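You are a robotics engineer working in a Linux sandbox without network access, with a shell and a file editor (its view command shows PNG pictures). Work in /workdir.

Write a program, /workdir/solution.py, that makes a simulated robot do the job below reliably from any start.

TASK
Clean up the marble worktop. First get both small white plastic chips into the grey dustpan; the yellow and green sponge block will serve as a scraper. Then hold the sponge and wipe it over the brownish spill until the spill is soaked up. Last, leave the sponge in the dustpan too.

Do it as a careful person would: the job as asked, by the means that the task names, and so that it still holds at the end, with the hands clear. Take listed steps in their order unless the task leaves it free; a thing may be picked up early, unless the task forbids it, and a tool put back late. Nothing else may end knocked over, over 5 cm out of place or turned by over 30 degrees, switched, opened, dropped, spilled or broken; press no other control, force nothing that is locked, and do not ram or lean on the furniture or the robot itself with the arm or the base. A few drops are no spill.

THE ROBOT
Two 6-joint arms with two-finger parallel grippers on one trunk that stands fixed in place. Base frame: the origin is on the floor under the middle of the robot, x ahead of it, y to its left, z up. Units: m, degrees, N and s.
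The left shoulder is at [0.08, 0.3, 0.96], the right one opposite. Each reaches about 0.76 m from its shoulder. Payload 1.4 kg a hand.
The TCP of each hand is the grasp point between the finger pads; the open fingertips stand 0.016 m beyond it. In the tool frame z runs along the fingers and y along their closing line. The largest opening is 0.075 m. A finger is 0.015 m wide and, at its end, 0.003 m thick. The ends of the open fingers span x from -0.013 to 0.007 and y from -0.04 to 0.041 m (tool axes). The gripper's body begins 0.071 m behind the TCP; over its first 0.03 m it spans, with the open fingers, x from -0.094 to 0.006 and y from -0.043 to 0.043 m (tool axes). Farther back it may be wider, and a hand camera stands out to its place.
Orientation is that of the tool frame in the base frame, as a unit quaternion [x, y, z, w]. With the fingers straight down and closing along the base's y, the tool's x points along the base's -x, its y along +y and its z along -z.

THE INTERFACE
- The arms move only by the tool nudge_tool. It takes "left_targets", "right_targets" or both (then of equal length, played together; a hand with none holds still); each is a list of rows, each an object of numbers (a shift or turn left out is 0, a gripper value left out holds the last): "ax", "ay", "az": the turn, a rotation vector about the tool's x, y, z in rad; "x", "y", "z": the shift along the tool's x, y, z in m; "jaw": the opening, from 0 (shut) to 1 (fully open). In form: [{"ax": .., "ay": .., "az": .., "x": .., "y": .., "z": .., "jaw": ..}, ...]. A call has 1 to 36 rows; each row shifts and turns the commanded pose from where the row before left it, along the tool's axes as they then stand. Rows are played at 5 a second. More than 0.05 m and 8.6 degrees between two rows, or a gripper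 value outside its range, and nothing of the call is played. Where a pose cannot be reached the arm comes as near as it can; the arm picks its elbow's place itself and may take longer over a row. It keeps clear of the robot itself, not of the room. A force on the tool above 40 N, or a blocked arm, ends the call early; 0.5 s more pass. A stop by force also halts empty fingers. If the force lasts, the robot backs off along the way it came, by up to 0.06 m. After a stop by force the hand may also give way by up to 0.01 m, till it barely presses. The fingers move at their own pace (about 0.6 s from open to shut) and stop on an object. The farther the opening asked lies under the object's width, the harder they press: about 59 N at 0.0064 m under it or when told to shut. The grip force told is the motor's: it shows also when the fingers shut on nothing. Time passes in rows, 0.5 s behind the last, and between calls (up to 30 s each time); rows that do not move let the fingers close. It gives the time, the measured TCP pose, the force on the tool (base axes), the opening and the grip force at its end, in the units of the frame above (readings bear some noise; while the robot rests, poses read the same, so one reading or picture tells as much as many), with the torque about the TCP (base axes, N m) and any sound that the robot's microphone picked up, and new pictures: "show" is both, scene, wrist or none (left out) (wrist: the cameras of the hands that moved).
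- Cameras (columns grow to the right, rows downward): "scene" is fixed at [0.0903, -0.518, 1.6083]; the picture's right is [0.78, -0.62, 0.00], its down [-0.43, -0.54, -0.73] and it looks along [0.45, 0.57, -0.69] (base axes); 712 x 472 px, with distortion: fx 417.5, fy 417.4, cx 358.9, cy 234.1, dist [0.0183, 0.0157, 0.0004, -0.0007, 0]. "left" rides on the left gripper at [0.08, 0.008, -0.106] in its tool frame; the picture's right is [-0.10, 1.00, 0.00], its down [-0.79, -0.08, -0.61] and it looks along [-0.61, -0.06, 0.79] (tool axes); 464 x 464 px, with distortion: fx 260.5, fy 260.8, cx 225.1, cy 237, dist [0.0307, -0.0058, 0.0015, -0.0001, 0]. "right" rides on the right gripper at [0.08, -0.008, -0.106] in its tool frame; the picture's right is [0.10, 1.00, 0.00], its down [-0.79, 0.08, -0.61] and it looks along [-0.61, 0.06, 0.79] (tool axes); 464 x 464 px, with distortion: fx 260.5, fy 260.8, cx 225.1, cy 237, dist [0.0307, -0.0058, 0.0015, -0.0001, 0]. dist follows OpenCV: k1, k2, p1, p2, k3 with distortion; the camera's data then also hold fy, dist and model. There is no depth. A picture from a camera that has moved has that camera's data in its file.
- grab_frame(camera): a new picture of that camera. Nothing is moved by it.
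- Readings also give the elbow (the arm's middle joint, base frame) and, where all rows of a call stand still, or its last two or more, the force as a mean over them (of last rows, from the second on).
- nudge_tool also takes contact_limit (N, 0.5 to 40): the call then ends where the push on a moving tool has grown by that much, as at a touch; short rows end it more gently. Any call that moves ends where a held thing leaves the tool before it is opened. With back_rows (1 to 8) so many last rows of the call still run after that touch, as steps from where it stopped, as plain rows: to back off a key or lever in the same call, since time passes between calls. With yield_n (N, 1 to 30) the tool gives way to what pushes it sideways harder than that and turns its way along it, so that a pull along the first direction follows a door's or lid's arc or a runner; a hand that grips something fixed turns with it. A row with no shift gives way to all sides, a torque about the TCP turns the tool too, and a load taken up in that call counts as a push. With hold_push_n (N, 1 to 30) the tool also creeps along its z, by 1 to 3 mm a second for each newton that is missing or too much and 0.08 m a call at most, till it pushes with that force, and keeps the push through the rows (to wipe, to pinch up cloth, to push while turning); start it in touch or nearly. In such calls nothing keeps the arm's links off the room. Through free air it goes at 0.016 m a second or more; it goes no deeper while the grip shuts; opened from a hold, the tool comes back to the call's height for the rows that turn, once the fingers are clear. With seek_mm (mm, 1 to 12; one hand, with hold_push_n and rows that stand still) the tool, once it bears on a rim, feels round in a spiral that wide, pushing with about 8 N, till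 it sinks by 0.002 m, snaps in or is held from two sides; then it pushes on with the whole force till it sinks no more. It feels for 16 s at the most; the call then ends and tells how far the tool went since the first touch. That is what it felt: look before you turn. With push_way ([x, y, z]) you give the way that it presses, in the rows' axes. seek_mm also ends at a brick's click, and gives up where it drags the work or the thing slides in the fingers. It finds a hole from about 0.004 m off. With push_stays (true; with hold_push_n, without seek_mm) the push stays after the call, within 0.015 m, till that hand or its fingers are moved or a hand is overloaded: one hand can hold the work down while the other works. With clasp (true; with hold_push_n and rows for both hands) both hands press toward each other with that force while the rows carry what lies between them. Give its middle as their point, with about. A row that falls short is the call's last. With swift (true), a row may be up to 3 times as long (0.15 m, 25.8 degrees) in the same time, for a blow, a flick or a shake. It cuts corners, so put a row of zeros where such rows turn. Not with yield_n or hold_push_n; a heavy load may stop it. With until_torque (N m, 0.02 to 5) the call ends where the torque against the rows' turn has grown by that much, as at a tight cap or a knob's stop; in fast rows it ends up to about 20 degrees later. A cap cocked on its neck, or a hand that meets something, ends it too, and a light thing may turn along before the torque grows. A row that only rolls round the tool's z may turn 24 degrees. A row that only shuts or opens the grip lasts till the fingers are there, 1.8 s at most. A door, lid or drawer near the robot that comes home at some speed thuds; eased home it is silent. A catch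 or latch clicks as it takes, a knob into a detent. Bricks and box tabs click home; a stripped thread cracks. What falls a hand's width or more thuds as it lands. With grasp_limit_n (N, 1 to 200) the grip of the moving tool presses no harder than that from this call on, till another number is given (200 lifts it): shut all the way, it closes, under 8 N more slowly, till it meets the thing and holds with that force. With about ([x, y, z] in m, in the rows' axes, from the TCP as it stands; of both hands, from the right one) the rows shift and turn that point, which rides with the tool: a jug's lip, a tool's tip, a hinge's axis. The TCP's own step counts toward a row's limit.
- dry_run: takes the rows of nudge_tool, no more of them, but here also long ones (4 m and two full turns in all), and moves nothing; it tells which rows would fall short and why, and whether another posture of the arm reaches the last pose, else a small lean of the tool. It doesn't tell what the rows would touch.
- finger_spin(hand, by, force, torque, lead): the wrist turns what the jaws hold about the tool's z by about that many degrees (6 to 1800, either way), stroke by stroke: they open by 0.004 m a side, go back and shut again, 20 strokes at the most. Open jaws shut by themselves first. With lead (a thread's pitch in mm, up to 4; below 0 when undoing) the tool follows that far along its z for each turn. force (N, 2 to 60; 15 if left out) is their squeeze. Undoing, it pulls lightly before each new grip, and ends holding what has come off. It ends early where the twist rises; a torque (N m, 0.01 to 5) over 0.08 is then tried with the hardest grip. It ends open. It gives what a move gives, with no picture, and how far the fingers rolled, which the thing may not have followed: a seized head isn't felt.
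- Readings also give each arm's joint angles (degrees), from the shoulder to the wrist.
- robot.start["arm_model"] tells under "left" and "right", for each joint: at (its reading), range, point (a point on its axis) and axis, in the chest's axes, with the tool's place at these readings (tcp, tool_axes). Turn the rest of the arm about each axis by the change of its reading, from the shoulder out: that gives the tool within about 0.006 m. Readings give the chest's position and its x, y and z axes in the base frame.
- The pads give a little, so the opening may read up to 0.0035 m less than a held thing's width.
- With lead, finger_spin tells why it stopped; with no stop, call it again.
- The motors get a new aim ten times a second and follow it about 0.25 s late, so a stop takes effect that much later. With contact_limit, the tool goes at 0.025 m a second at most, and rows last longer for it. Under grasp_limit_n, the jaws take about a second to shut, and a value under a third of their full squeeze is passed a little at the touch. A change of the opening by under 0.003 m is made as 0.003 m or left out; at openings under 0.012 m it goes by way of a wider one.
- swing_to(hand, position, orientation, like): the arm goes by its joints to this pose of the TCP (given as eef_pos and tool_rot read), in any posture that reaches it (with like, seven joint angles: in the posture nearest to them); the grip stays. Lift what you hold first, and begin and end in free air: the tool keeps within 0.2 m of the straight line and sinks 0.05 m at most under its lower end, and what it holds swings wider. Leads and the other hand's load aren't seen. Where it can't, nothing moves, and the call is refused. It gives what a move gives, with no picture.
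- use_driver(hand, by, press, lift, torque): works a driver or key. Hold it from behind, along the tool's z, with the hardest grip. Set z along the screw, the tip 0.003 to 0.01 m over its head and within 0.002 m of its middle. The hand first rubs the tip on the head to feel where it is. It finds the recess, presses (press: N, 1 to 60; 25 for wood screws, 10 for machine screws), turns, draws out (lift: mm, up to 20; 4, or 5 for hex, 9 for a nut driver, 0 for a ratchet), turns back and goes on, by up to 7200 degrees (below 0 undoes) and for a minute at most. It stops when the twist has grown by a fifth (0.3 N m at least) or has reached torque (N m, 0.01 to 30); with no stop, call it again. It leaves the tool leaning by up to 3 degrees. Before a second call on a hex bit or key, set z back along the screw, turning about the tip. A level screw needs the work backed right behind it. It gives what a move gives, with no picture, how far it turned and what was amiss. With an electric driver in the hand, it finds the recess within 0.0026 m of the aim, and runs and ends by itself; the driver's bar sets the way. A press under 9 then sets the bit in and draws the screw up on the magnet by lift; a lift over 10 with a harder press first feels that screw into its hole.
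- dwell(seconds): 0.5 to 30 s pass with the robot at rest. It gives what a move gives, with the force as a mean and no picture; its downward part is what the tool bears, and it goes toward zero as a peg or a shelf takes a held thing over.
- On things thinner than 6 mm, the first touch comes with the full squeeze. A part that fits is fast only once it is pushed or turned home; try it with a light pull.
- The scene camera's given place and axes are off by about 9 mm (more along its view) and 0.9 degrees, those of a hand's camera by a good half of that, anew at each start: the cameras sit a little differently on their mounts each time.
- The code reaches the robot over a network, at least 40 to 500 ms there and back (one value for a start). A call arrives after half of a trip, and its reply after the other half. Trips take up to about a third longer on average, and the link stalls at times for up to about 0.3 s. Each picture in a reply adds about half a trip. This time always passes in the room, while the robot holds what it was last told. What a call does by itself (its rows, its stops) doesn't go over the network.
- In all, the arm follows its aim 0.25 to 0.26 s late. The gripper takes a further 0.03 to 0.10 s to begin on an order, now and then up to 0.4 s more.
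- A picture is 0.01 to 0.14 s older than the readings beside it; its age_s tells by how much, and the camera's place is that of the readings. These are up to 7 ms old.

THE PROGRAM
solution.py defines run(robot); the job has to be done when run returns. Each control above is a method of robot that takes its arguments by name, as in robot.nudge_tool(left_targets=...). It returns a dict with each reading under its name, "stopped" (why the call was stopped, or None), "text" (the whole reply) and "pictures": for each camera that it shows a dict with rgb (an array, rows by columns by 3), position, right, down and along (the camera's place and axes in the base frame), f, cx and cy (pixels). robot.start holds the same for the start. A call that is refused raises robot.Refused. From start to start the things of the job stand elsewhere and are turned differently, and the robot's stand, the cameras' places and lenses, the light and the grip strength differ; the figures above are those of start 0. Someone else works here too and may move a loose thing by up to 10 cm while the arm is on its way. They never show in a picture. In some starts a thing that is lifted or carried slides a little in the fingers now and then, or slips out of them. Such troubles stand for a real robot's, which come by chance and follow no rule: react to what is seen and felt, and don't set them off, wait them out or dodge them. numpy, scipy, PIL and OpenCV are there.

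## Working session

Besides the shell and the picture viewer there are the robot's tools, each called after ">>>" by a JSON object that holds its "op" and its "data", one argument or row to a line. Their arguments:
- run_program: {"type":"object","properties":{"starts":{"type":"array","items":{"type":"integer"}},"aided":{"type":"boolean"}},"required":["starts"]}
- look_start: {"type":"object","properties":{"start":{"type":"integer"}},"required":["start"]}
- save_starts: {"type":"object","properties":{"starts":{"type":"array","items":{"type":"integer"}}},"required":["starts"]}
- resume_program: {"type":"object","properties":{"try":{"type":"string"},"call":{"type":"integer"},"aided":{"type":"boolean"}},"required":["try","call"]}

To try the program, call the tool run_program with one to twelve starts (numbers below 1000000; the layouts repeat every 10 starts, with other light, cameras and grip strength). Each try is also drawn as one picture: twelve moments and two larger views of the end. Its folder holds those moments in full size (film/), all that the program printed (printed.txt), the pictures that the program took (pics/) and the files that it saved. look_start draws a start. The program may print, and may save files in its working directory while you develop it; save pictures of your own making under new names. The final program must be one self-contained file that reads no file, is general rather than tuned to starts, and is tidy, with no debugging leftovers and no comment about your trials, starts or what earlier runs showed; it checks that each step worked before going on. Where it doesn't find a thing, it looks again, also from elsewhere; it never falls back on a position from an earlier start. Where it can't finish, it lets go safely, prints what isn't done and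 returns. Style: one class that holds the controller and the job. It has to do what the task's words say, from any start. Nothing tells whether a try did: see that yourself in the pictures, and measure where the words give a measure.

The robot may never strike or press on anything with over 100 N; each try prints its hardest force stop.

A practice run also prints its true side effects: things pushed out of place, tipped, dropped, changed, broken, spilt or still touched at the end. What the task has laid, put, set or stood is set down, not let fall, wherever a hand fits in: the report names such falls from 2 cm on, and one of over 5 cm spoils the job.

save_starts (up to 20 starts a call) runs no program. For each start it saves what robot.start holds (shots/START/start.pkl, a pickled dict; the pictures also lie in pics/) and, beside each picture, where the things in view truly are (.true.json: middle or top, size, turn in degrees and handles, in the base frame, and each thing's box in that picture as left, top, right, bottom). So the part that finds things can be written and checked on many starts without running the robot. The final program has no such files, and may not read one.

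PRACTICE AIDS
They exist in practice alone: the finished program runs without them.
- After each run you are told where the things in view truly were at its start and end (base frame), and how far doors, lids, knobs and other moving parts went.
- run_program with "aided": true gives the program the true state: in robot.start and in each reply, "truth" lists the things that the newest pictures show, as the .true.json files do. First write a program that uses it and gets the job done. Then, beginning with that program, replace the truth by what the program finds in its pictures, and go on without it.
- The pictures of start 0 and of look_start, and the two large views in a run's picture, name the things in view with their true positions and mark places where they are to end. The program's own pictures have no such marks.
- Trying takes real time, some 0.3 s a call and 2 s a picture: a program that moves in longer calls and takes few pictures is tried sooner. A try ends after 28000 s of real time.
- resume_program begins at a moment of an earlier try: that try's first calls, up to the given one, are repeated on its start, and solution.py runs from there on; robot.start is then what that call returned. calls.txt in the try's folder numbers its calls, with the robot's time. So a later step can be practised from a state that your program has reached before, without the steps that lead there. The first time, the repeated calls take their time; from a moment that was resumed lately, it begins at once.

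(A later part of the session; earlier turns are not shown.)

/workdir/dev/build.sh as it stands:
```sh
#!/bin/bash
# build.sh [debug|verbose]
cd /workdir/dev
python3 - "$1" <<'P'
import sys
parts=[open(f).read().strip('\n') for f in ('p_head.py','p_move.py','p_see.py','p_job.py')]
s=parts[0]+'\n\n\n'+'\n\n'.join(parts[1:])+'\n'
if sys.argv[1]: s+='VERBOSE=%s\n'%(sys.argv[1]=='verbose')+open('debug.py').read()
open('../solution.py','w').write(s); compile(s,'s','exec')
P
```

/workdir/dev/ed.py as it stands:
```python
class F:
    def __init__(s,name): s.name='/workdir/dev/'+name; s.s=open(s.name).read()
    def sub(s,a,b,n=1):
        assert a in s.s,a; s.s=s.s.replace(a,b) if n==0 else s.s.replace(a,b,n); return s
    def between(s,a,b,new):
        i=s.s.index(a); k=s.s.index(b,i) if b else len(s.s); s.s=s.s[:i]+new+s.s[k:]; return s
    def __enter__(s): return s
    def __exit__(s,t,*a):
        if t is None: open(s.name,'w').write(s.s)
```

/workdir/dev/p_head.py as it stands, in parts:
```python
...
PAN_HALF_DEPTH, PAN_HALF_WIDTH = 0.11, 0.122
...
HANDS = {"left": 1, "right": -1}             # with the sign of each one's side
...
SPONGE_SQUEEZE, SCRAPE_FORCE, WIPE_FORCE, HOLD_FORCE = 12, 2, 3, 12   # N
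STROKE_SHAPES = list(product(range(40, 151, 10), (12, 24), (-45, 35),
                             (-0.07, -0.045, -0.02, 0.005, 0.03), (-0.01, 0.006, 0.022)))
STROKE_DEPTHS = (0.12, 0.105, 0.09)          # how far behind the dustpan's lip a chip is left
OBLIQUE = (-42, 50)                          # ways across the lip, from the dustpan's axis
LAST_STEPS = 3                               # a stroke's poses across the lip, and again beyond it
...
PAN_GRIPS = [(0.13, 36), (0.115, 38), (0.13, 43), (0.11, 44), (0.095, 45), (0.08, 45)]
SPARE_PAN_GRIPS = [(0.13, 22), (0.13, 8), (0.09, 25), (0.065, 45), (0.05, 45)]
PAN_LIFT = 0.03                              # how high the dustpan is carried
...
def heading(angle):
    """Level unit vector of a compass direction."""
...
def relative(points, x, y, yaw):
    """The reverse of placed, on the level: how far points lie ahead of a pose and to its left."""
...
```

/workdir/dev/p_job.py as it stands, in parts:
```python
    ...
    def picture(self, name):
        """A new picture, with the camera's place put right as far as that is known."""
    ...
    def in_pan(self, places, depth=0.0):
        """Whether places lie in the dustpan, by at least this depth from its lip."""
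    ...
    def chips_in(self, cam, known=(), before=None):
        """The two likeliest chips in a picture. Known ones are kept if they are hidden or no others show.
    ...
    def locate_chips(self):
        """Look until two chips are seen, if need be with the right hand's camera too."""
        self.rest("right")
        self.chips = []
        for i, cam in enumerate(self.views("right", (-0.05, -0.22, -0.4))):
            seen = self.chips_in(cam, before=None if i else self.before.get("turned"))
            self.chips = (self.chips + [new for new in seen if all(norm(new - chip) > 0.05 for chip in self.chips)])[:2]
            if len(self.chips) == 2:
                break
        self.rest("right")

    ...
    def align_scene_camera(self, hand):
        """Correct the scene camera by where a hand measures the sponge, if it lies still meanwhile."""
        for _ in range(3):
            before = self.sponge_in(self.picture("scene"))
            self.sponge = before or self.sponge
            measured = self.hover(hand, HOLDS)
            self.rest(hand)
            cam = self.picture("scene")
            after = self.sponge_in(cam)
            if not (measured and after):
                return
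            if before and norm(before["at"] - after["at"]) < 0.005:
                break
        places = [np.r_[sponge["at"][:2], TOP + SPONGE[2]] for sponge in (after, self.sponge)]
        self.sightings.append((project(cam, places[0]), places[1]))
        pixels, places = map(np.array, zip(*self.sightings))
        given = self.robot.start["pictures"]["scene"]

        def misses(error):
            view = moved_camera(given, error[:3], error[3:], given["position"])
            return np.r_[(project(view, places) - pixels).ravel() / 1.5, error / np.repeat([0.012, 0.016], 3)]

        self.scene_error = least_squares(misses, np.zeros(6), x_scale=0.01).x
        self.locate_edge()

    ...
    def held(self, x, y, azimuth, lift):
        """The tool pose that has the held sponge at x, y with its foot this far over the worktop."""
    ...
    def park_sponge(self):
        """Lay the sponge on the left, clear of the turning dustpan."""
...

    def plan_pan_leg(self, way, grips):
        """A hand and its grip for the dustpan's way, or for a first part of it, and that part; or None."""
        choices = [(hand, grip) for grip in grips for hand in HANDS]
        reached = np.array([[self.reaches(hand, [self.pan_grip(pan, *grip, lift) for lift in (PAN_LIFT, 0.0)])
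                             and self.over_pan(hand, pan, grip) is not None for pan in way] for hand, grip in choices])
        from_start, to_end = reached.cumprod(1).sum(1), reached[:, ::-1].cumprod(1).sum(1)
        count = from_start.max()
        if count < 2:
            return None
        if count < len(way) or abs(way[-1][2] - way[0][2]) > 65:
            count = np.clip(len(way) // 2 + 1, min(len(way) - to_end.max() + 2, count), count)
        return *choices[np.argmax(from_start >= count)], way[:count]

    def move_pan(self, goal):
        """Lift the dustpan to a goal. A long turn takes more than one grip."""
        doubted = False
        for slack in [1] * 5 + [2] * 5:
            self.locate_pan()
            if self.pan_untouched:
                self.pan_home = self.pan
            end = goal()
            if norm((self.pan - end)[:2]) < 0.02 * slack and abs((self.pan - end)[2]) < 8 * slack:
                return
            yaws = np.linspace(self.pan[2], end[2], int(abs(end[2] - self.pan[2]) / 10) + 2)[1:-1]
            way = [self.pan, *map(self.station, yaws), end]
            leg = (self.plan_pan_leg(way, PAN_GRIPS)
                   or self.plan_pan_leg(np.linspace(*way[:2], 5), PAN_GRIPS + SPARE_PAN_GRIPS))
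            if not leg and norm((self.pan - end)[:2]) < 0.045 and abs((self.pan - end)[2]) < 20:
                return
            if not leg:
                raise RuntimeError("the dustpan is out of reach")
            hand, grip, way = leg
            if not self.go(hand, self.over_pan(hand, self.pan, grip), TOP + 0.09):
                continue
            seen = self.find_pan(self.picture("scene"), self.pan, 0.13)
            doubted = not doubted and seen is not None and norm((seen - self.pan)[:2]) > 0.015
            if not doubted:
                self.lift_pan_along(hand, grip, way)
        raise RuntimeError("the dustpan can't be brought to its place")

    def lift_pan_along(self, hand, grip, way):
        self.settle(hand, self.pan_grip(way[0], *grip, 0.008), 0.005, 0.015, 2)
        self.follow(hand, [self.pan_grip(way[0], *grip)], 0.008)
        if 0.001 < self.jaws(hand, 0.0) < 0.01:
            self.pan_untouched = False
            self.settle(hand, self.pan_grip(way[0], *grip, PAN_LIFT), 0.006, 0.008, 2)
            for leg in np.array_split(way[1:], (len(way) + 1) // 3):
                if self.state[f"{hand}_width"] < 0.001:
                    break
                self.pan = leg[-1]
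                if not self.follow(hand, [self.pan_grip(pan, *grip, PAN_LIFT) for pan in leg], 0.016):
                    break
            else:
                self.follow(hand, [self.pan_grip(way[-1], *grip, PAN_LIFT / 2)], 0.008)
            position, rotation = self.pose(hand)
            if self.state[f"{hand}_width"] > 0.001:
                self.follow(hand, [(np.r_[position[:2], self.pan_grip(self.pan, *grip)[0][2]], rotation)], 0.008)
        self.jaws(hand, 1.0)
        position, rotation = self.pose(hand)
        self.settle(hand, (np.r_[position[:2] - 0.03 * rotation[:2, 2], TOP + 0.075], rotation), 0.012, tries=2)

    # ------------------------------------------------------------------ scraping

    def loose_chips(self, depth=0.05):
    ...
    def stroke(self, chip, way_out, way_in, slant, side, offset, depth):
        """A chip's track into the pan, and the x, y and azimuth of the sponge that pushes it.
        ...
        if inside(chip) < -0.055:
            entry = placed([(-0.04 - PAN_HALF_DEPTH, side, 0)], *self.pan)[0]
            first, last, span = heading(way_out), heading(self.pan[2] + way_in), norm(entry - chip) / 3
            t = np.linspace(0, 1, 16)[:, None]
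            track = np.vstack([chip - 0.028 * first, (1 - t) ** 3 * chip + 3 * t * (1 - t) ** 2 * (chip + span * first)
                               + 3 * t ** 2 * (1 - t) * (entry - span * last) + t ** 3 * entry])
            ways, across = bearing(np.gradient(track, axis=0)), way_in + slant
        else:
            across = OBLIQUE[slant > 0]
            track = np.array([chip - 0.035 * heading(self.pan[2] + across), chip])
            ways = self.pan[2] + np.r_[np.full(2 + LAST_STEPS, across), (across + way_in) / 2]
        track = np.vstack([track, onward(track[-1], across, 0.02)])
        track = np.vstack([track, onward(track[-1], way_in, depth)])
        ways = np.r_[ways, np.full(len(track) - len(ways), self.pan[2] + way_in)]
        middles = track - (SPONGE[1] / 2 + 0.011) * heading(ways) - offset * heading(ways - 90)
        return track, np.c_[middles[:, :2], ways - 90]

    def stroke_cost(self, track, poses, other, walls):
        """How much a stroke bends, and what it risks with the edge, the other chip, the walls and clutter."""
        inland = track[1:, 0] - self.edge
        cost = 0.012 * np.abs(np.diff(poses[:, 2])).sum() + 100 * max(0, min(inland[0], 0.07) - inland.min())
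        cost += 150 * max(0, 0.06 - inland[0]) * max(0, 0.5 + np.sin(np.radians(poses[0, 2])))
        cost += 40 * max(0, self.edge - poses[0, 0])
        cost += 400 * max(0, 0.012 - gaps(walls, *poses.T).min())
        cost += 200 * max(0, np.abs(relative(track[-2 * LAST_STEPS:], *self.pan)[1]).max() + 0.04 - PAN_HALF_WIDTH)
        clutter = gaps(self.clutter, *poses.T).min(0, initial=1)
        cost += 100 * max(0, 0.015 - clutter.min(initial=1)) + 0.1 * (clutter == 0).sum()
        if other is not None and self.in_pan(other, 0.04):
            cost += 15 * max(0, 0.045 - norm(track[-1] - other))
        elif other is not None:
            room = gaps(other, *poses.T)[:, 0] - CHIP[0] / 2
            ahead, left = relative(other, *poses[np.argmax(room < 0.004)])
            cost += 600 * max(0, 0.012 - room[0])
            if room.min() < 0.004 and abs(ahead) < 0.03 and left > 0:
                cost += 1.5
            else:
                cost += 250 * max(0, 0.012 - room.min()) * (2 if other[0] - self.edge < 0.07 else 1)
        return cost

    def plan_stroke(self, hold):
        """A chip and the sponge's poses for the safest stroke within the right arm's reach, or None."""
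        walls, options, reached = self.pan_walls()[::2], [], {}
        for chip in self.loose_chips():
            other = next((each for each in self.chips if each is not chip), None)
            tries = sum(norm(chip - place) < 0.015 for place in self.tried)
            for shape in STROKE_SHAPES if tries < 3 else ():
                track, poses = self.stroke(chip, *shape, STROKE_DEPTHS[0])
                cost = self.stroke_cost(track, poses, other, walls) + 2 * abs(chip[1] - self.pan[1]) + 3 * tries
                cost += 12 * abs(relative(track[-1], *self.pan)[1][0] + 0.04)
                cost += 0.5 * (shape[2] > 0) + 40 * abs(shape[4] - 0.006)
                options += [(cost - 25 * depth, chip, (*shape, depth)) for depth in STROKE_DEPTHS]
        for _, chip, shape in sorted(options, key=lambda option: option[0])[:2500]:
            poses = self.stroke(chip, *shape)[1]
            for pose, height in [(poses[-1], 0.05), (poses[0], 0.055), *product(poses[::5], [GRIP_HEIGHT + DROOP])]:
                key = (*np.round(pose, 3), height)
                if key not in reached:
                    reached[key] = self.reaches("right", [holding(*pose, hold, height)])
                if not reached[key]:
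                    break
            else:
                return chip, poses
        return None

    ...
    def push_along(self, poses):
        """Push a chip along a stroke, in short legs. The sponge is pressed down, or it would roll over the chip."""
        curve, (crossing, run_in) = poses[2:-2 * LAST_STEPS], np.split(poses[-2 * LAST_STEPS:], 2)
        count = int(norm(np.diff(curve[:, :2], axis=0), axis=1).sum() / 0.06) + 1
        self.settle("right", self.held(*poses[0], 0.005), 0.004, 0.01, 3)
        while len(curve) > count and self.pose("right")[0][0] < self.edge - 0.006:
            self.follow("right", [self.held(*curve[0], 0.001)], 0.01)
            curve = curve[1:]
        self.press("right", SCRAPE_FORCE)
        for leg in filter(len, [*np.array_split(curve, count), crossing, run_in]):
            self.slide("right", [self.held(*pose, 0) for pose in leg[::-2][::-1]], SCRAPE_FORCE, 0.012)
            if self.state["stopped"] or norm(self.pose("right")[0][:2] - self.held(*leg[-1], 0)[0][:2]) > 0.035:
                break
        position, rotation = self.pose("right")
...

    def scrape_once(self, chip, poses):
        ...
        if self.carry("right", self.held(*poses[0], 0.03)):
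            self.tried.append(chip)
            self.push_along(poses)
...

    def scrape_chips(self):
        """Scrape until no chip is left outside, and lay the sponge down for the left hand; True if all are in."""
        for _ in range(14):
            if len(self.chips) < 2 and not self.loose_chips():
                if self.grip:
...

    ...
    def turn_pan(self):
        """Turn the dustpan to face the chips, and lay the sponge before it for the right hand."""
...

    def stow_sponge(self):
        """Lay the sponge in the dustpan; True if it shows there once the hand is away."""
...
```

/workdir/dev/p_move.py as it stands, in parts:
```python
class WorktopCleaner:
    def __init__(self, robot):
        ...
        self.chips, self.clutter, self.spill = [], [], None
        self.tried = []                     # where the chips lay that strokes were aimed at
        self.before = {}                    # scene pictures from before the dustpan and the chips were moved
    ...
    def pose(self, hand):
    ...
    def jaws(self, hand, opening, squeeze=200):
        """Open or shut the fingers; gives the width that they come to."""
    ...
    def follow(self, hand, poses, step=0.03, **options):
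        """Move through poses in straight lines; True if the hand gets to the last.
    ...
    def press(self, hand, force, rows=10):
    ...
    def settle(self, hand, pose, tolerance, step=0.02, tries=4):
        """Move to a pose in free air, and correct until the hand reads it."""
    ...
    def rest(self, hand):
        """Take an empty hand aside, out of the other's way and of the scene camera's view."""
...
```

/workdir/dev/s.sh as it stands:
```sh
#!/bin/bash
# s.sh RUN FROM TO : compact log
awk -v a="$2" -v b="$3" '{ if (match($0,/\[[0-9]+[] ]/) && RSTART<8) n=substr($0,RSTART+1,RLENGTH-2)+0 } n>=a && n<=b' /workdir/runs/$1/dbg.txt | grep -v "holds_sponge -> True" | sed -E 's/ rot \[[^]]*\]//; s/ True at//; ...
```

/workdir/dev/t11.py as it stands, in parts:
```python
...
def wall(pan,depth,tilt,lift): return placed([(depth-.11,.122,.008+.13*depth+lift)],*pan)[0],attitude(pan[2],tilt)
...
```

```bash
cd /workdir/dev && cp p_job.py p_job.bak037 && cat > e40.py <<'E'
from ed import F
with F('p_head.py') as f:
    f.sub('''OBLIQUE = (-42, 50)                          # ways across the lip, from the dustpan's axis''',
          '''OBLIQUE = (-42, 50)                          # the widest ways across the lip, from the dustpan's axis''')
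    f.sub('''SPARE_PAN_GRIPS = [(0.13, 22), (0.13, 8), (0.09, 25), (0.065, 45), (0.05, 45)]''',
          '''SPARE_PAN_GRIPS = [(0.13, 22), (0.13, 8), (0.09, 25), (0.17, 40), (0.17, 22), (0.065, 45), (0.05, 45)]''')
with F('p_move.py') as f:
    f.sub('''# where the chips lay that strokes were aimed at''', '''# the earlier strokes: each one's chip and first azimuth''')
with F('p_job.py') as f:
    f.sub('''            across = OBLIQUE[slant > 0]
            track = np.array([chip - 0.035 * heading(self.pan[2] + across), chip])
''','''            across = np.clip(way_out - self.pan[2], *OBLIQUE)
            track = np.array([chip - 0.028 * heading(self.pan[2] + across), chip])
''')
    f.sub('''        cost += 40 * max(0, self.edge - poses[0, 0])
''','''        cost += 40 * max(0, self.edge - poses[0, 0])
        if len(poses) == 2 + 2 * LAST_STEPS and not self.in_pan(track[1], 0.004):
            cost += 0.08 * max(0, 40 - abs(poses[0, 2] + 90 - self.pan[2]))
''')
    f.sub('''"""How much a stroke bends, and what it risks with the edge, the other chip, the walls and clutter."""''',
          '''"""How much a stroke bends, and what it risks with the edge, the lip, the walls, clutter and the other chip."""''')
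    f.sub('''            tries = sum(norm(chip - place) < 0.015 for place in self.tried)
            for shape in STROKE_SHAPES if tries < 3 else ():
                track, poses = self.stroke(chip, *shape, STROKE_DEPTHS[0])
                cost = self.stroke_cost(track, poses, other, walls) + 2 * abs(chip[1] - self.pan[1]) + 3 * tries
''','''            failed = [azimuth for place, azimuth in self.tried if norm(chip - place) < 0.015]
            for shape in STROKE_SHAPES if len(failed) < 4 else ():
                track, poses = self.stroke(chip, *shape, STROKE_DEPTHS[0])
                cost = self.stroke_cost(track, poses, other, walls) + 2 * abs(chip[1] - self.pan[1])
                cost += sum(3 + (abs(poses[0, 2] - azimuth) < 8) for azimuth in failed)
''')
    f.sub('''self.tried.append(chip)''','''self.tried.append((chip, poses[0, 2]))''')
    f.between('''        curve, (crossing, run_in) = poses[2:-2''','''        for leg in filter(len''',
'''        self.settle("right", self.held(*poses[0], 0.005), 0.004, 0.01, 3)
        # Pressed down beyond the worktop's edge, the sponge would sink and catch on it.
        while len(poses) > LAST_STEPS + 2 and self.pose("right")[0][0] < self.edge - 0.006:
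            poses = poses[1:]
            self.follow("right", [self.held(*poses[0], 0.001)], 0.01)
        self.press("right", SCRAPE_FORCE)
        curve, crossing, run_in = np.split(poses[2:], [-2 * LAST_STEPS, -LAST_STEPS])
        count = int(norm(np.diff(curve[:, :2], axis=0), axis=1).sum() / 0.06) + 1
''')
    f.sub('''        """Scrape until no chip is left outside, and lay the sponge down for the left hand; True if all are in."""
''','''        """Scrape until no chip is left outside, and lay the sponge down for the left hand; True if all are in."""
        self.tried = []
''')
    f.sub('''        self.rest("right")
        return not self.loose_chips()
''','''        self.rest("right")
        return not self.loose_chips(0.03)
''')
    f.between('''        for _ in range(3):
            self.turn_pan()''','''    def stow_sponge''','''        for last in (False, False, True):
            self.turn_pan()
            scraped = self.scrape_chips()
            self.park_sponge()
            if scraped or last:
                self.move_pan(lambda: self.pan_home - [0.008, 0.005, 0])
                self.chips = self.chips_in(self.picture("scene"), before=self.before["home"])
                if not self.loose_chips(0.025):
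                    return scraped and bool(self.chips)
        return False

''')
    f.between('''    def plan_pan_leg''','''        reached = np.array''','''    def plan_pan_leg(self, way, grips, blocked):
        """A hand and its grip for the dustpan's way, or for a first part of it, and that part; or None.

        The grip keeps away from the blocked depths, where a chip lies by the wall.
        """
        choices = [(hand, grip) for grip in grips for hand in HANDS
                   if all(abs(grip[0] + 0.008 - depth) > 0.03 for depth in blocked)]
        if not choices:
            return None
''')
    f.sub('''        doubted = False
        for slack''','''        doubted = False
        ahead, left = relative(np.reshape(self.chips, (-1, 3)), *self.pan)
        blocked = list(ahead[np.abs(left - PAN_HALF_WIDTH) < 0.058] + PAN_HALF_DEPTH)
        for slack''')
    f.sub('''            leg = (self.plan_pan_leg(way, PAN_GRIPS)
                   or self.plan_pan_leg(np.linspace(*way[:2], 5), PAN_GRIPS + SPARE_PAN_GRIPS))
''','''            short_way, all_grips = np.linspace(*way[:2], 5), PAN_GRIPS + SPARE_PAN_GRIPS
            plans = (self.plan_pan_leg(*choice) for choice in (
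                (way, PAN_GRIPS, blocked), (way, all_grips, blocked), (short_way, all_grips, blocked),
                (way, all_grips, blocked[-1:]), (short_way, all_grips, [])))
            leg = next(filter(None, plans), None)
''')
    f.sub('''            if not doubted:
                self.lift_pan_along(hand, grip, way)
''','''            if not doubted and self.lift_pan_along(hand, grip, way) > 0.01:
                blocked.append(grip[0] + 0.008)
''')
    f.sub('''    def lift_pan_along(self, hand, grip, way):
''','''    def lift_pan_along(self, hand, grip, way):
        """Pinch the wall and, if it alone is between the fingers, carry the dustpan. Gives the pinch's width."""
''')
    f.sub('''        if 0.001 < self.jaws(hand, 0.0) < 0.01:
''','''        width = self.jaws(hand, 0.0)
        if 0.001 < width < 0.01:
''')
    f.sub('''TOP + 0.075], rotation), 0.012, tries=2)
''','''TOP + 0.075], rotation), 0.012, tries=2)
        return width
''')
E
python3 e40.py && ./build.sh debug && awk 'length>120' p_*.py; cat > body_work2.py <<'E'
def _w(self):
    self.scrape_chips()
WorktopCleaner.work=_w
WorktopCleaner.clear_hand=lambda s,h: None
E
ls body* ; ./rs.sh 037_start59 171 body_work2.py verbose
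```

```text
body_work2.py
```

>>> {"op": "resume_program", "data": {
  "try": "037_start59",
  "call": 171,
  "aided": true
}}

```text
start 59: the program ran to its end; ended at 327 s after 46 calls; force stops 0; side effects: dustpan was pushed out of place; picture: runs/038_start59/film.png
truly, at the start (base frame, m): corner block middle [0.597, -0.217, 0.928], turned -141.0 degrees; dustpan middle [0.628, -0.06, 0.952], turned -180.0 degrees; corner block middle [0.63, -0.27, 0.928], turned -66.0 degrees; sponge middle [0.526, 0.254, 0.936]; work glove middle [0.746, 0.323, 0.929]
truly, at the end (base frame, m): corner block middle [0.529, 0.018, 0.932], turned 119.0 degrees; dustpan middle [0.535, 0.053, 0.952], turned -103.0 degrees; corner block middle [0.506, 0.012, 0.932], turned 104.0 degrees; sponge middle [0.467, -0.126, 0.937]
truly, parts that move: worktop drill trigger slides from 0 (shut) to 7 (open) mm: -0 at the start, -0 to -0 on the way, -0 at the end; middle near drawer runner slides from 0 (shut) to 400 (open) mm: 0 at the start, 0 to 0 on the way, 0 at the end
undone 3 {'take_sponge': 0, 'lay_sponge': 1, 'scrape_once': 1, 'lift_pan_along': 0, 'wipe ': 0, 'holds_sponge -> False': 0, 'locate_sponge': 0, 'nudge_sponge': 0} !! 0 ['Not done: scrape the chips into the dustpan and put it back; wipe up the spill; leave the sponge in the dustpan.']
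```

```bash
cd /workdir/dev && ./s.sh 038_start59 171 205 | head -60; ./s.sh 037_start58 236 240; cat > body_work3.py <<'E'
def _w(self):
    self.move_pan(lambda: self.pan_home - [0.008, 0.005, 0])
    self.chips = self.chips_in(self.picture("scene"), before=self.before["home"])
WorktopCleaner.work=_w
WorktopCleaner.clear_hand=lambda s,h: None
E
./rs.sh 037_start58 239 body_work3.py
```

```text
[171 0s] scrape_once [0.475 -0.117 0.92] <(8, 3)>
 [171 0s] hold_pan
 [172] jaws -> 0.0083 
 [173] l [0.512 0.065 1.034] err [-2. 2. 9.] F [5.7, -2.5, 3.9] w 0.0083
 [174] l [0.529 0.055 0.944] err [1. -1. -4.] F [8.2, -5.8, 3.2] w 0.0083
 [175] l press [0.536 0.051 0.936] F [2.5, -0.8, 7.6] w 0.0083
 [176] r [0.41 -0.148 0.984] err [0. 1. 2.] F [-4.9, -6.1, -3.8] w 0.0368
 [177] r [0.409 -0.149 0.981] err [-1. -0. 1.] F [-3.1, -3.5, -1.8] w 0.0368
 T sponge [0.412, -0.152, 0.964] 0.983
 T corner [0.528, -0.002, 0.932] 116.0 1 [0.924, 0.94]
 T dustpa [0.535, 0.053, 0.952] -103.0 0 [0.92, 0.984] C=[0.521 -0.007 0.952]
 T corner [0.475, -0.111, 0.93] 76.0 6 [0.92, 0.939]
 T sponge [0.414, -0.151, 0.943] 0.961
 [180] r [0.411 -0.148 0.96] err [2. 0. 5.] F [-0.2, 0.8, 1.8] w 0.0368
 T corner [0.529, -0.002, 0.932] 116.0 1 [0.924, 0.94]
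 T sponge [0.414, -0.151, 0.937] 0.955
 [182] r [0.41 -0.148 0.953] err [1. 1. -2.] F [-0.2, 1.5, 2.1] w 0.0368
 T sponge [0.429, -0.141, 0.937] 0.954
 [184] r [0.426 -0.137 0.952] err [-5. -6. 1.] F [-3.2, -3.7, -0.4] w 0.0368
 T corner [0.482, -0.106, 0.93] 76.0 8 [0.92, 0.94]
 T sponge [0.442, -0.131, 0.937] 0.954
 [186] r [0.44 -0.125 0.952] err [2. -0. 1.] F [-5.0, -4.5, -0.3] w 0.0368
 [187] r press [0.441 -0.124 0.95] F [0.2, -1.6, 4.8] w 0.0371
 T corner [0.489, -0.101, 0.931] 76.0 9 [0.92, 0.941]
 T sponge [0.451, -0.126, 0.937] 0.954
 [189] r [0.449 -0.12 0.949] err [-2. -6. -0.] F [-6.9, -7.6, 1.1] w 0.0371
 T corner [0.506, 0.012, 0.932] 104.0 1 [0.924, 0.94]
 T sponge [0.5, -0.033, 0.941] 0.958
 [191] r [0.492 -0.033 0.951] err [14. 7. 2.] F [-2.5, -3.6, 3.8] w 0.0371
 T sponge [0.492, -0.042, 0.943] 0.961
 [193] r False at [0.486 -0.047 0.957] err [-5. 6. -28.] F [0.4, -0.2, -1.9] w 0.0368
 T sponge [0.491, -0.045, 0.973] 0.992
 [195] r [0.485 -0.05 0.989] err [-1. -3. -2.] F [-3.9, -2.2, -3.0] w 0.0368
 [197] l False at [0.537 0.05 0.987] err [-5. 3. -38.] F [-8.7, 5.4, -3.9] w 0.0083
 [198] l [0.542 0.047 1.007] err [-0. -0. -18.] F [-2.6, 2.7, -3.3] w 0.0083
 [199] l [0.542 0.048 1.034] err [-0. 1. 9.] F [8.3, -5.1, 4.6] w 0.0083
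 [200] l [0.166 0.527 1.024] err [-0. 1. -1.] F [3.7, 3.1, 3.3] w 0.0083
 [201] jaws -> 0.0749 
 [201 306s] lookout right <(12, 3)>
 [202] r [0.503 -0.447 0.982] err [5. 0. -0.] F [7.4, -2.3, 2.4] w 0.0368
 [203] r [0.499 -0.447 0.981] err [0. 0. 1.] F [5.7, -2.3, 2.1] w 0.0368
 T sponge [0.506, -0.45, 0.968] 0.987
 T corner [0.529, 0.018, 0.932] 119.0 1 [0.924, 0.94]
 [205] find_pan -> [0.522 -0.014 77.] 
 [205] chips_in -> ([0.508 0.009 0.92], [0.531 0.016 0.92]) 
[205] handover_spot -> [0.47 -0.13 -15.] 
[205 310s] lay_sponge right 0.4705 -0.13 -15
 [236] l [0.505 0.448 0.954] err [-1. 0. 2.] F [3.4, 0.9, 1.3] w 0.0368
 [236 361s] let_go left
 [237] jaws -> 0.0747 
 [238] l [0.501 0.447 0.988] err [-3. -2. -7.] F [-1.4, -0.6, -4.0] w 0.0747
 T sponge [0.512, 0.451, 0.936] 0.952
 [239] sight_sponge -> {at=[0.517 0.449 0.92], yaw=9.595, lean=[-0.007 -0.003], standing=False, whole=True, misfit=0.001828, doubt=0.00193} 
[239 363s] move_pan 
 [240] l [0.503 0.448 1.034] err [2. 1. 9.] F [-6.1, -3.1, -4.3] w 0.0747
```

>>> {"op": "resume_program", "data": {
  "try": "037_start58",
  "call": 239,
  "aided": true
}}

```text
start 58: the program ran to its end; ended at 431 s after 38 calls; force stops 0; side effects: none; picture: runs/039_start58/film.png
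truly, at the start (base frame, m): corner block middle [0.52, -0.132, 0.928], turned 75.0 degrees; dustpan middle [0.628, 0.04, 0.952], turned -180.0 degrees; corner block middle [0.544, -0.175, 0.928], turned 11.0 degrees; sponge middle [0.496, 0.41, 0.936]; top near drawer runner middle [0.705, -0.356, 0.818], slid to 0.0 (shut 0.0, open 0.4)
truly, at the end (base frame, m): corner block middle [0.572, 0.098, 0.932], turned 22.0 degrees; dustpan middle [0.618, 0.027, 0.952], turned 177.0 degrees; corner block middle [0.561, 0.024, 0.932], turned -85.0 degrees; sponge middle [0.512, 0.451, 0.936]
truly, parts that move: top near drawer runner slides from 0 (shut) to 400 (open) mm: 0 at the start, 0 to 0 on the way, 0 at the end; worktop drill trigger slides from 0 (shut) to 7 (open) mm: -0 at the start, -0 to -0 on the way, -0 at the end; worktop drill direction switch slides from -4 (shut) to 4 (open) mm: 4 at the start, 4 to 4 on the way, 4 at the end
undone 3 {'take_sponge': 0, 'lay_sponge': 0, 'scrape_once': 0, 'lift_pan_along': 2, 'wipe ': 0, 'holds_sponge -> False': 0, 'locate_sponge': 0, 'nudge_sponge': 0} !! 0 ['Not done: scrape the chips into the dustpan and put it back; wipe up the spill; leave the sponge in the dustpan.']
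```

```bash
cd /workdir/dev && ./s.sh 039_start58 239 300 | grep -v " [lr] \[" | head -30; ./build.sh debug
```

```text
[239 0s] move_pan 
 T corner [0.46, 0.099, 0.932] 89.0 1 [0.924, 0.94]
 T dustpa [0.542, 0.15, 0.952] -91.0 0 [0.92, 0.984] C=[0.541 0.089 0.952]
 T corner [0.545, 0.093, 0.932] 4.0 1 [0.924, 0.94]
 T sponge [0.512, 0.451, 0.936] 0.952
 [242] find_pan -> [0.544 0.088 88.5] 
 [245] find_pan -> [0.543 0.088 88.25] 
 [245 376s] lift_pan_along right (0.08, 45) ([0.544 0.088 88.5], [0.529 0.086 79.475], [0.518 0.086 70.45], [0.51 0.086 61.425])
 [248] jaws -> 0.0028 
 [255] jaws -> 0.075 
 T corner [0.459, 0.13, 0.932] 58.0 1 [0.924, 0.94]
 T dustpa [0.546, 0.11, 0.952] -137.0 0 [0.92, 0.984] C=[0.501 0.068 0.952]
 T corner [0.507, 0.068, 0.932] -41.0 1 [0.924, 0.94]
 [259] find_pan -> [0.506 0.067 41.625] 
 [262] find_pan -> [0.506 0.067 41.625] 
 [262 407s] lift_pan_along left (0.08, 45) ([0.506 0.067 41.625], [0.511 0.034 32.95], [0.519 0.04 24.275], [0.531 0.054 15.6])
 [265] jaws -> 0.0028 
 [272] jaws -> 0.075 
 T corner [0.572, 0.098, 0.932] 22.0 1 [0.924, 0.94]
 T dustpa [0.618, 0.027, 0.952] 177.0 0 [0.92, 0.984] C=[0.557 0.03 0.952]
 T corner [0.561, 0.024, 0.932] -85.0 1 [0.924, 0.94]
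 [276] find_pan -> [0.561 0.027 -4.] 
[277] chips_in -> ([0.565 0.023 0.92], [0.576 0.097 0.92]) 
Not done: scrape the chips into the dustpan and put it back; wipe up the spill; leave the sponge in the dustpan.
mounts {'left': array([0.009, 0. , -0.004]), 'right': array([0.001, -0. , -0.005])} leans {'left': array([0.425, -2.485, -0.282]), 'right': array([0.7
```

>>> {"op": "run_program", "data": {
  "starts": [53,55,60,62,68,78,81,88,89,91,99,59],
  "aided": true
}}

```text
start 53: the program ran to its end; ended at 629 s after 335 calls; force stops 0; side effects: none; picture: runs/040_start53/film.png
truly, at the start (base frame, m): corner block middle [0.553, -0.315, 0.928], turned 73.0 degrees; dustpan middle [0.628, -0.01, 0.952], turned -180.0 degrees; corner block middle [0.624, -0.283, 0.928], turned 111.0 degrees; sponge middle [0.502, 0.409, 0.936]; work glove middle [0.746, 0.373, 0.929]
truly, at the end (base frame, m): corner block middle [0.591, -0.026, 0.932], turned -91.0 degrees; dustpan middle [0.635, -0.025, 0.952], turned -177.0 degrees; corner block middle [0.574, -0.028, 0.932], turned 90.0 degrees; sponge middle [0.573, 0.032, 0.94]
truly, parts that move: worktop drill trigger slides from 0 (shut) to 7 (open) mm: -0 at the start, -0 to -0 on the way, -0 at the end; worktop drill direction switch slides from -4 (shut) to 4 (open) mm: 4 at the start, 4 to 4 on the way, 4 at the end
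undone 0 {'take_sponge': 5, 'lay_sponge': 5, 'scrape_once': 2, 'lift_pan_along': 4, 'wipe ': 2, 'holds_sponge -> False': 0, 'locate_sponge': 1, 'nudge_sponge': 0} !! 4 []

start 55: the program ran to its end; ended at 491 s after 325 calls; force stops 0; side effects: none; picture: runs/040_start55/film.png
truly, at the start (base frame, m): corner block middle [0.661, -0.21, 0.928], turned -22.0 degrees; dustpan middle [0.628, -0.01, 0.952], turned -180.0 degrees; corner block middle [0.644, -0.325, 0.928], turned -76.0 degrees; sponge middle [0.496, 0.407, 0.936]
truly, at the end (base frame, m): corner block middle [0.571, -0.011, 0.932], turned -54.0 degrees; dustpan middle [0.629, -0.03, 0.952], turned -179.0 degrees; corner block middle [0.58, 0.005, 0.932], turned -56.0 degrees; sponge middle [0.534, -0.066, 0.942]
truly, parts that move: worktop drill trigger slides from 0 (shut) to 7 (open) mm: -0 at the start, -0 to -0 on the way, -0 at the end; worktop drill direction switch slides from -4 (shut) to 4 (open) mm: 4 at the start, 4 to 4 on the way, 4 at the end
undone 0 {'take_sponge': 5, 'lay_sponge': 5, 'scrape_once': 2, 'lift_pan_along': 4, 'wipe ': 2, 'holds_sponge -> False': 0, 'locate_sponge': 1, 'nudge_sponge': 0} !! 2 []

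start 60: the program ran to its end; ended at 527 s after 330 calls; force stops 0; side effects: none; picture: runs/040_start60/film.png
truly, at the start (base frame, m): corner block middle [0.648, -0.13, 0.928], turned 149.0 degrees; dustpan middle [0.628, 0.04, 0.952], turned -180.0 degrees; corner block middle [0.648, -0.298, 0.928], turned 171.0 degrees; sponge middle [0.528, 0.438, 0.936]; top near drawer runner middle [0.705, -0.356, 0.818], slid to 0.0 (shut 0.0, open 0.4)
truly, at the end (base frame, m): corner block middle [0.562, 0.069, 0.932], turned 114.0 degrees; dustpan middle [0.621, 0.037, 0.952], turned -180.0 degrees; corner block middle [0.579, 0.07, 0.932], turned 114.0 degrees; sponge middle [0.557, 0.002, 0.94]
truly, parts that move: top near drawer runner slides from 0 (shut) to 400 (open) mm: 0 at the start, 0 to 0 on the way, 0 at the end; worktop drill trigger slides from 0 (shut) to 7 (open) mm: -0 at the start, -0 to -0 on the way, -0 at the end; worktop drill direction switch slides from -4 (shut) to 4 (open) mm: 4 at the start, 4 to 4 on the way, 4 at the end
undone 0 {'take_sponge': 5, 'lay_sponge': 5, 'scrape_once': 2, 'lift_pan_along': 4, 'wipe ': 2, 'holds_sponge -> False': 0, 'locate_sponge': 1, 'nudge_sponge': 0} !! 0 []

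start 62: the program ran to its end; ended at 592 s after 321 calls; force stops 0; side effects: none; picture: runs/040_start62/film.png
truly, at the start (base frame, m): corner block middle [0.584, -0.17, 0.928], turned 69.0 degrees; dustpan middle [0.628, -0.01, 0.952], turned -180.0 degrees; corner block middle [0.619, -0.295, 0.928], turned -41.0 degrees; sponge middle [0.587, 0.327, 0.936]
truly, at the end (base frame, m): corner block middle [0.586, 0.016, 0.932], turned -101.0 degrees; dustpan middle [0.621, -0.018, 0.952], turned 180.0 degrees; corner block middle [0.565, 0.034, 0.932], turned 31.0 degrees; sponge middle [0.538, -0.032, 0.941]
truly, parts that move: worktop drill trigger slides from 0 (shut) to 7 (open) mm: -0 at the start, -0 to -0 on the way, -0 at the end; worktop drill direction switch slides from -4 (shut) to 4 (open) mm: 4 at the start, 4 to 4 on the way, 4 at the end
undone 0 {'take_sponge': 5, 'lay_sponge': 5, 'scrape_once': 2, 'lift_pan_along': 4, 'wipe ': 2, 'holds_sponge -> False': 0, 'locate_sponge': 1, 'nudge_sponge': 0} !! 2 []

start 68: the program ran to its end; ended at 494 s after 329 calls; force stops 0; side effects: none; picture: runs/040_start68/film.png
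truly, at the start (base frame, m): corner block middle [0.52, -0.132, 0.928], turned 75.0 degrees; dustpan middle [0.628, 0.04, 0.952], turned -180.0 degrees; corner block middle [0.544, -0.175, 0.928], turned 11.0 degrees; sponge middle [0.496, 0.41, 0.936]; top near drawer runner middle [0.705, -0.356, 0.818], slid to 0.0 (shut 0.0, open 0.4)
truly, at the end (base frame, m): corner block middle [0.618, 0.129, 0.931], turned -5.0 degrees; dustpan middle [0.622, 0.02, 0.952], turned 178.0 degrees; corner block middle [0.563, 0.05, 0.932], turned -78.0 degrees; sponge middle [0.537, -0.014, 0.941]
truly, parts that move: top near drawer runner slides from 0 (shut) to 400 (open) mm: 0 at the start, 0 to 0 on the way, 0 at the end; worktop drill trigger slides from 0 (shut) to 7 (open) mm: -0 at the start, -0 to -0 on the way, -0 at the end; worktop drill direction switch slides from -4 (shut) to 4 (open) mm: 4 at the start, 4 to 4 on the way, 4 at the end
undone 0 {'take_sponge': 5, 'lay_sponge': 5, 'scrape_once': 1, 'lift_pan_along': 5, 'wipe ': 2, 'holds_sponge -> False': 0, 'locate_sponge': 1, 'nudge_sponge': 0} !! 1 []

start 78: the program ran to its end; ended at 636 s after 370 calls; force stops 0; side effects: none; picture: runs/040_start78/film.png
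truly, at the start (base frame, m): corner block middle [0.52, -0.132, 0.928], turned 75.0 degrees; dustpan middle [0.628, 0.04, 0.952], turned -180.0 degrees; corner block middle [0.544, -0.175, 0.928], turned 11.0 degrees; sponge middle [0.496, 0.41, 0.936]; top near drawer runner middle [0.705, -0.356, 0.818], slid to 0.0 (shut 0.0, open 0.4)
truly, at the end (base frame, m): corner block middle [0.593, 0.022, 0.932], turned 96.0 degrees; dustpan middle [0.633, 0.038, 0.952], turned 179.0 degrees; corner block middle [0.595, 0.068, 0.932], turned -77.0 degrees; sponge middle [0.544, -0.025, 0.942]
truly, parts that move: top near drawer runner slides from 0 (shut) to 400 (open) mm: 0 at the start, 0 to 0 on the way, 0 at the end; worktop drill trigger slides from 0 (shut) to 7 (open) mm: -0 at the start, -0 to -0 on the way, -0 at the end; worktop drill direction switch slides from -4 (shut) to 4 (open) mm: 4 at the start, 4 to 4 on the way, 4 at the end
undone 0 {'take_sponge': 5, 'lay_sponge': 5, 'scrape_once': 4, 'lift_pan_along': 4, 'wipe ': 2, 'holds_sponge -> False': 0, 'locate_sponge': 1, 'nudge_sponge': 0} !! 7 []

start 81: the program ran to its end; ended at 850 s after 539 calls; force stops 0; side effects: none; picture: runs/040_start81/film.png
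truly, at the start (base frame, m): corner block middle [0.636, -0.285, 0.928], turned 59.0 degrees; dustpan middle [0.678, -0.06, 0.952], turned -180.0 degrees; corner block middle [0.546, -0.377, 0.928], turned 39.0 degrees; sponge middle [0.571, 0.269, 0.936]; work glove middle [0.796, 0.323, 0.929]; work glove middle [0.83, -0.23, 0.929]
truly, at the end (base frame, m): corner block middle [0.641, -0.045, 0.932], turned -55.0 degrees; dustpan middle [0.681, -0.055, 0.952], turned -179.0 degrees; corner block middle [0.582, 0.055, 0.932], turned 1.0 degrees; sponge middle [0.603, -0.001, 0.948]
truly, parts that move: worktop drill direction switch slides from -4 (shut) to 4 (open) mm: 4 at the start, 4 to 4 on the way, 4 at the end; worktop drill trigger slides from 0 (shut) to 7 (open) mm: -0 at the start, -0 to -0 on the way, -0 at the end; top near drawer runner slides from 0 (shut) to 400 (open) mm: 0 at the start, 0 to 0 on the way, 0 at the end
undone 0 {'take_sponge': 8, 'lay_sponge': 8, 'scrape_once': 6, 'lift_pan_along': 4, 'wipe ': 2, 'holds_sponge -> False': 0, 'locate_sponge': 1, 'nudge_sponge': 0} !! 3 []

start 88: the program ran to its end; ended at 722 s after 532 calls; force stops 0; side effects: none; picture: runs/040_start88/film.png
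truly, at the start (base frame, m): corner block middle [0.52, -0.132, 0.928], turned 75.0 degrees; dustpan middle [0.628, 0.04, 0.952], turned -180.0 degrees; corner block middle [0.544, -0.175, 0.928], turned 11.0 degrees; sponge middle [0.496, 0.41, 0.936]; top near drawer runner middle [0.705, -0.356, 0.818], slid to 0.0 (shut 0.0, open 0.4)
truly, at the end (base frame, m): dustpan middle [0.626, 0.031, 0.956], turned 180.0 degrees; corner block middle [0.559, 0.058, 0.942], turned -81.0 degrees; sponge middle [0.55, -0.018, 0.951]
truly, parts that move: top near drawer runner slides from 0 (shut) to 400 (open) mm: 0 at the start, 0 to 0 on the way, 0 at the end; worktop drill trigger slides from 0 (shut) to 7 (open) mm: -0 at the start, -0 to -0 on the way, -0 at the end; worktop drill direction switch slides from -4 (shut) to 4 (open) mm: 4 at the start, 4 to 4 on the way, 4 at the end
undone 0 {'take_sponge': 9, 'lay_sponge': 8, 'scrape_once': 2, 'lift_pan_along': 5, 'wipe ': 2, 'holds_sponge -> False': 3, 'locate_sponge': 2, 'nudge_sponge': 1} !! 14 []

start 89: the program ran to its end; ended at 513 s after 334 calls; force stops 0; side effects: none; picture: runs/040_start89/film.png
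truly, at the start (base frame, m): corner block middle [0.597, -0.217, 0.928], turned -141.0 degrees; dustpan middle [0.628, -0.06, 0.952], turned -180.0 degrees; corner block middle [0.63, -0.27, 0.928], turned -66.0 degrees; sponge middle [0.526, 0.254, 0.936]; work glove middle [0.746, 0.323, 0.929]
truly, at the end (base frame, m): corner block middle [0.591, -0.057, 0.932], turned 99.0 degrees; dustpan middle [0.632, -0.065, 0.952], turned -179.0 degrees; corner block middle [0.583, -0.019, 0.932], turned 24.0 degrees; sponge middle [0.553, -0.102, 0.941]
truly, parts that move: worktop drill direction switch slides from -4 (shut) to 4 (open) mm: 4 at the start, 4 to 4 on the way, 4 at the end; worktop drill trigger slides from 0 (shut) to 7 (open) mm: -0 at the start, -0 to -0 on the way, -0 at the end
undone 0 {'take_sponge': 5, 'lay_sponge': 5, 'scrape_once': 2, 'lift_pan_along': 4, 'wipe ': 2, 'holds_sponge -> False': 0, 'locate_sponge': 1, 'nudge_sponge': 0} !! 2 []

start 91: the program ran to its end; ended at 497 s after 336 calls; force stops 1, the hardest at 40 N; side effects: none; picture: runs/040_start91/film.png
truly, at the start (base frame, m): corner block middle [0.636, -0.285, 0.928], turned 59.0 degrees; dustpan middle [0.678, -0.06, 0.952], turned -180.0 degrees; corner block middle [0.546, -0.377, 0.928], turned 39.0 degrees; sponge middle [0.571, 0.269, 0.936]; work glove middle [0.796, 0.323, 0.929]; work glove middle [0.83, -0.23, 0.929]
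truly, at the end (base frame, m): corner block middle [0.6, -0.047, 0.932], turned -82.0 degrees; dustpan middle [0.672, -0.063, 0.952], turned 180.0 degrees; corner block middle [0.621, -0.071, 0.932], turned -91.0 degrees; sponge middle [0.592, 0.008, 0.941]
truly, parts that move: worktop drill direction switch slides from -4 (shut) to 4 (open) mm: 4 at the start, 4 to 4 on the way, 4 at the end; worktop drill trigger slides from 0 (shut) to 7 (open) mm: -0 at the start, -0 to -0 on the way, -0 at the end; top near drawer runner slides from 0 (shut) to 400 (open) mm: 0 at the start, 0 to 0 on the way, 0 at the end
undone 0 {'take_sponge': 5, 'lay_sponge': 5, 'scrape_once': 2, 'lift_pan_along': 4, 'wipe ': 2, 'holds_sponge -> False': 0, 'locate_sponge': 1, 'nudge_sponge': 0} !! 2 []

start 99: the program ran to its end; ended at 528 s after 309 calls; force stops 0; side effects: none; picture: runs/040_start99/film.png
truly, at the start (base frame, m): corner block middle [0.597, -0.217, 0.928], turned -141.0 degrees; dustpan middle [0.628, -0.06, 0.952], turned -180.0 degrees; corner block middle [0.63, -0.27, 0.928], turned -66.0 degrees; sponge middle [0.526, 0.254, 0.936]; work glove middle [0.746, 0.323, 0.929]
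truly, at the end (base frame, m): corner block middle [0.564, -0.076, 0.932], turned 129.0 degrees; dustpan middle [0.626, -0.068, 0.952], turned -180.0 degrees; corner block middle [0.548, -0.042, 0.932], turned -74.0 degrees; sponge middle [0.604, -0.012, 0.94]
truly, parts that move: worktop drill direction switch slides from -4 (shut) to 4 (open) mm: 4 at the start, 4 to 4 on the way, 4 at the end; worktop drill trigger slides from 0 (shut) to 7 (open) mm: -0 at the start, -0 to -0 on the way, -0 at the end
undone 0 {'take_sponge': 5, 'lay_sponge': 5, 'scrape_once': 1, 'lift_pan_along': 4, 'wipe ': 2, 'holds_sponge -> False': 0, 'locate_sponge': 1, 'nudge_sponge': 0} !! 3 []

start 59: the program ran to its end; ended at 537 s after 334 calls; force stops 0; side effects: none; picture: runs/040_start59/film.png
truly, at the start (base frame, m): corner block middle [0.597, -0.217, 0.928], turned -141.0 degrees; dustpan middle [0.628, -0.06, 0.952], turned -180.0 degrees; corner block middle [0.63, -0.27, 0.928], turned -66.0 degrees; sponge middle [0.526, 0.254, 0.936]; work glove middle [0.746, 0.323, 0.929]
truly, at the end (base frame, m): corner block middle [0.604, -0.062, 0.932], turned 109.0 degrees; dustpan middle [0.636, -0.067, 0.952], turned 180.0 degrees; corner block middle [0.587, -0.062, 0.932], turned 109.0 degrees; sponge middle [0.554, -0.021, 0.949]
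truly, parts that move: worktop drill direction switch slides from -4 (shut) to 4 (open) mm: 4 at the start, 4 to 4 on the way, 4 at the end; worktop drill trigger slides from 0 (shut) to 7 (open) mm: -0 at the start, -0 to -0 on the way, -0 at the end; middle near drawer runner slides from 0 (shut) to 400 (open) mm: 0 at the start, 0 to 0 on the way, 0 at the end
undone 0 {'take_sponge': 5, 'lay_sponge': 5, 'scrape_once': 2, 'lift_pan_along': 4, 'wipe ': 2, 'holds_sponge -> False': 0, 'locate_sponge': 1, 'nudge_sponge': 0} !! 6 []
```

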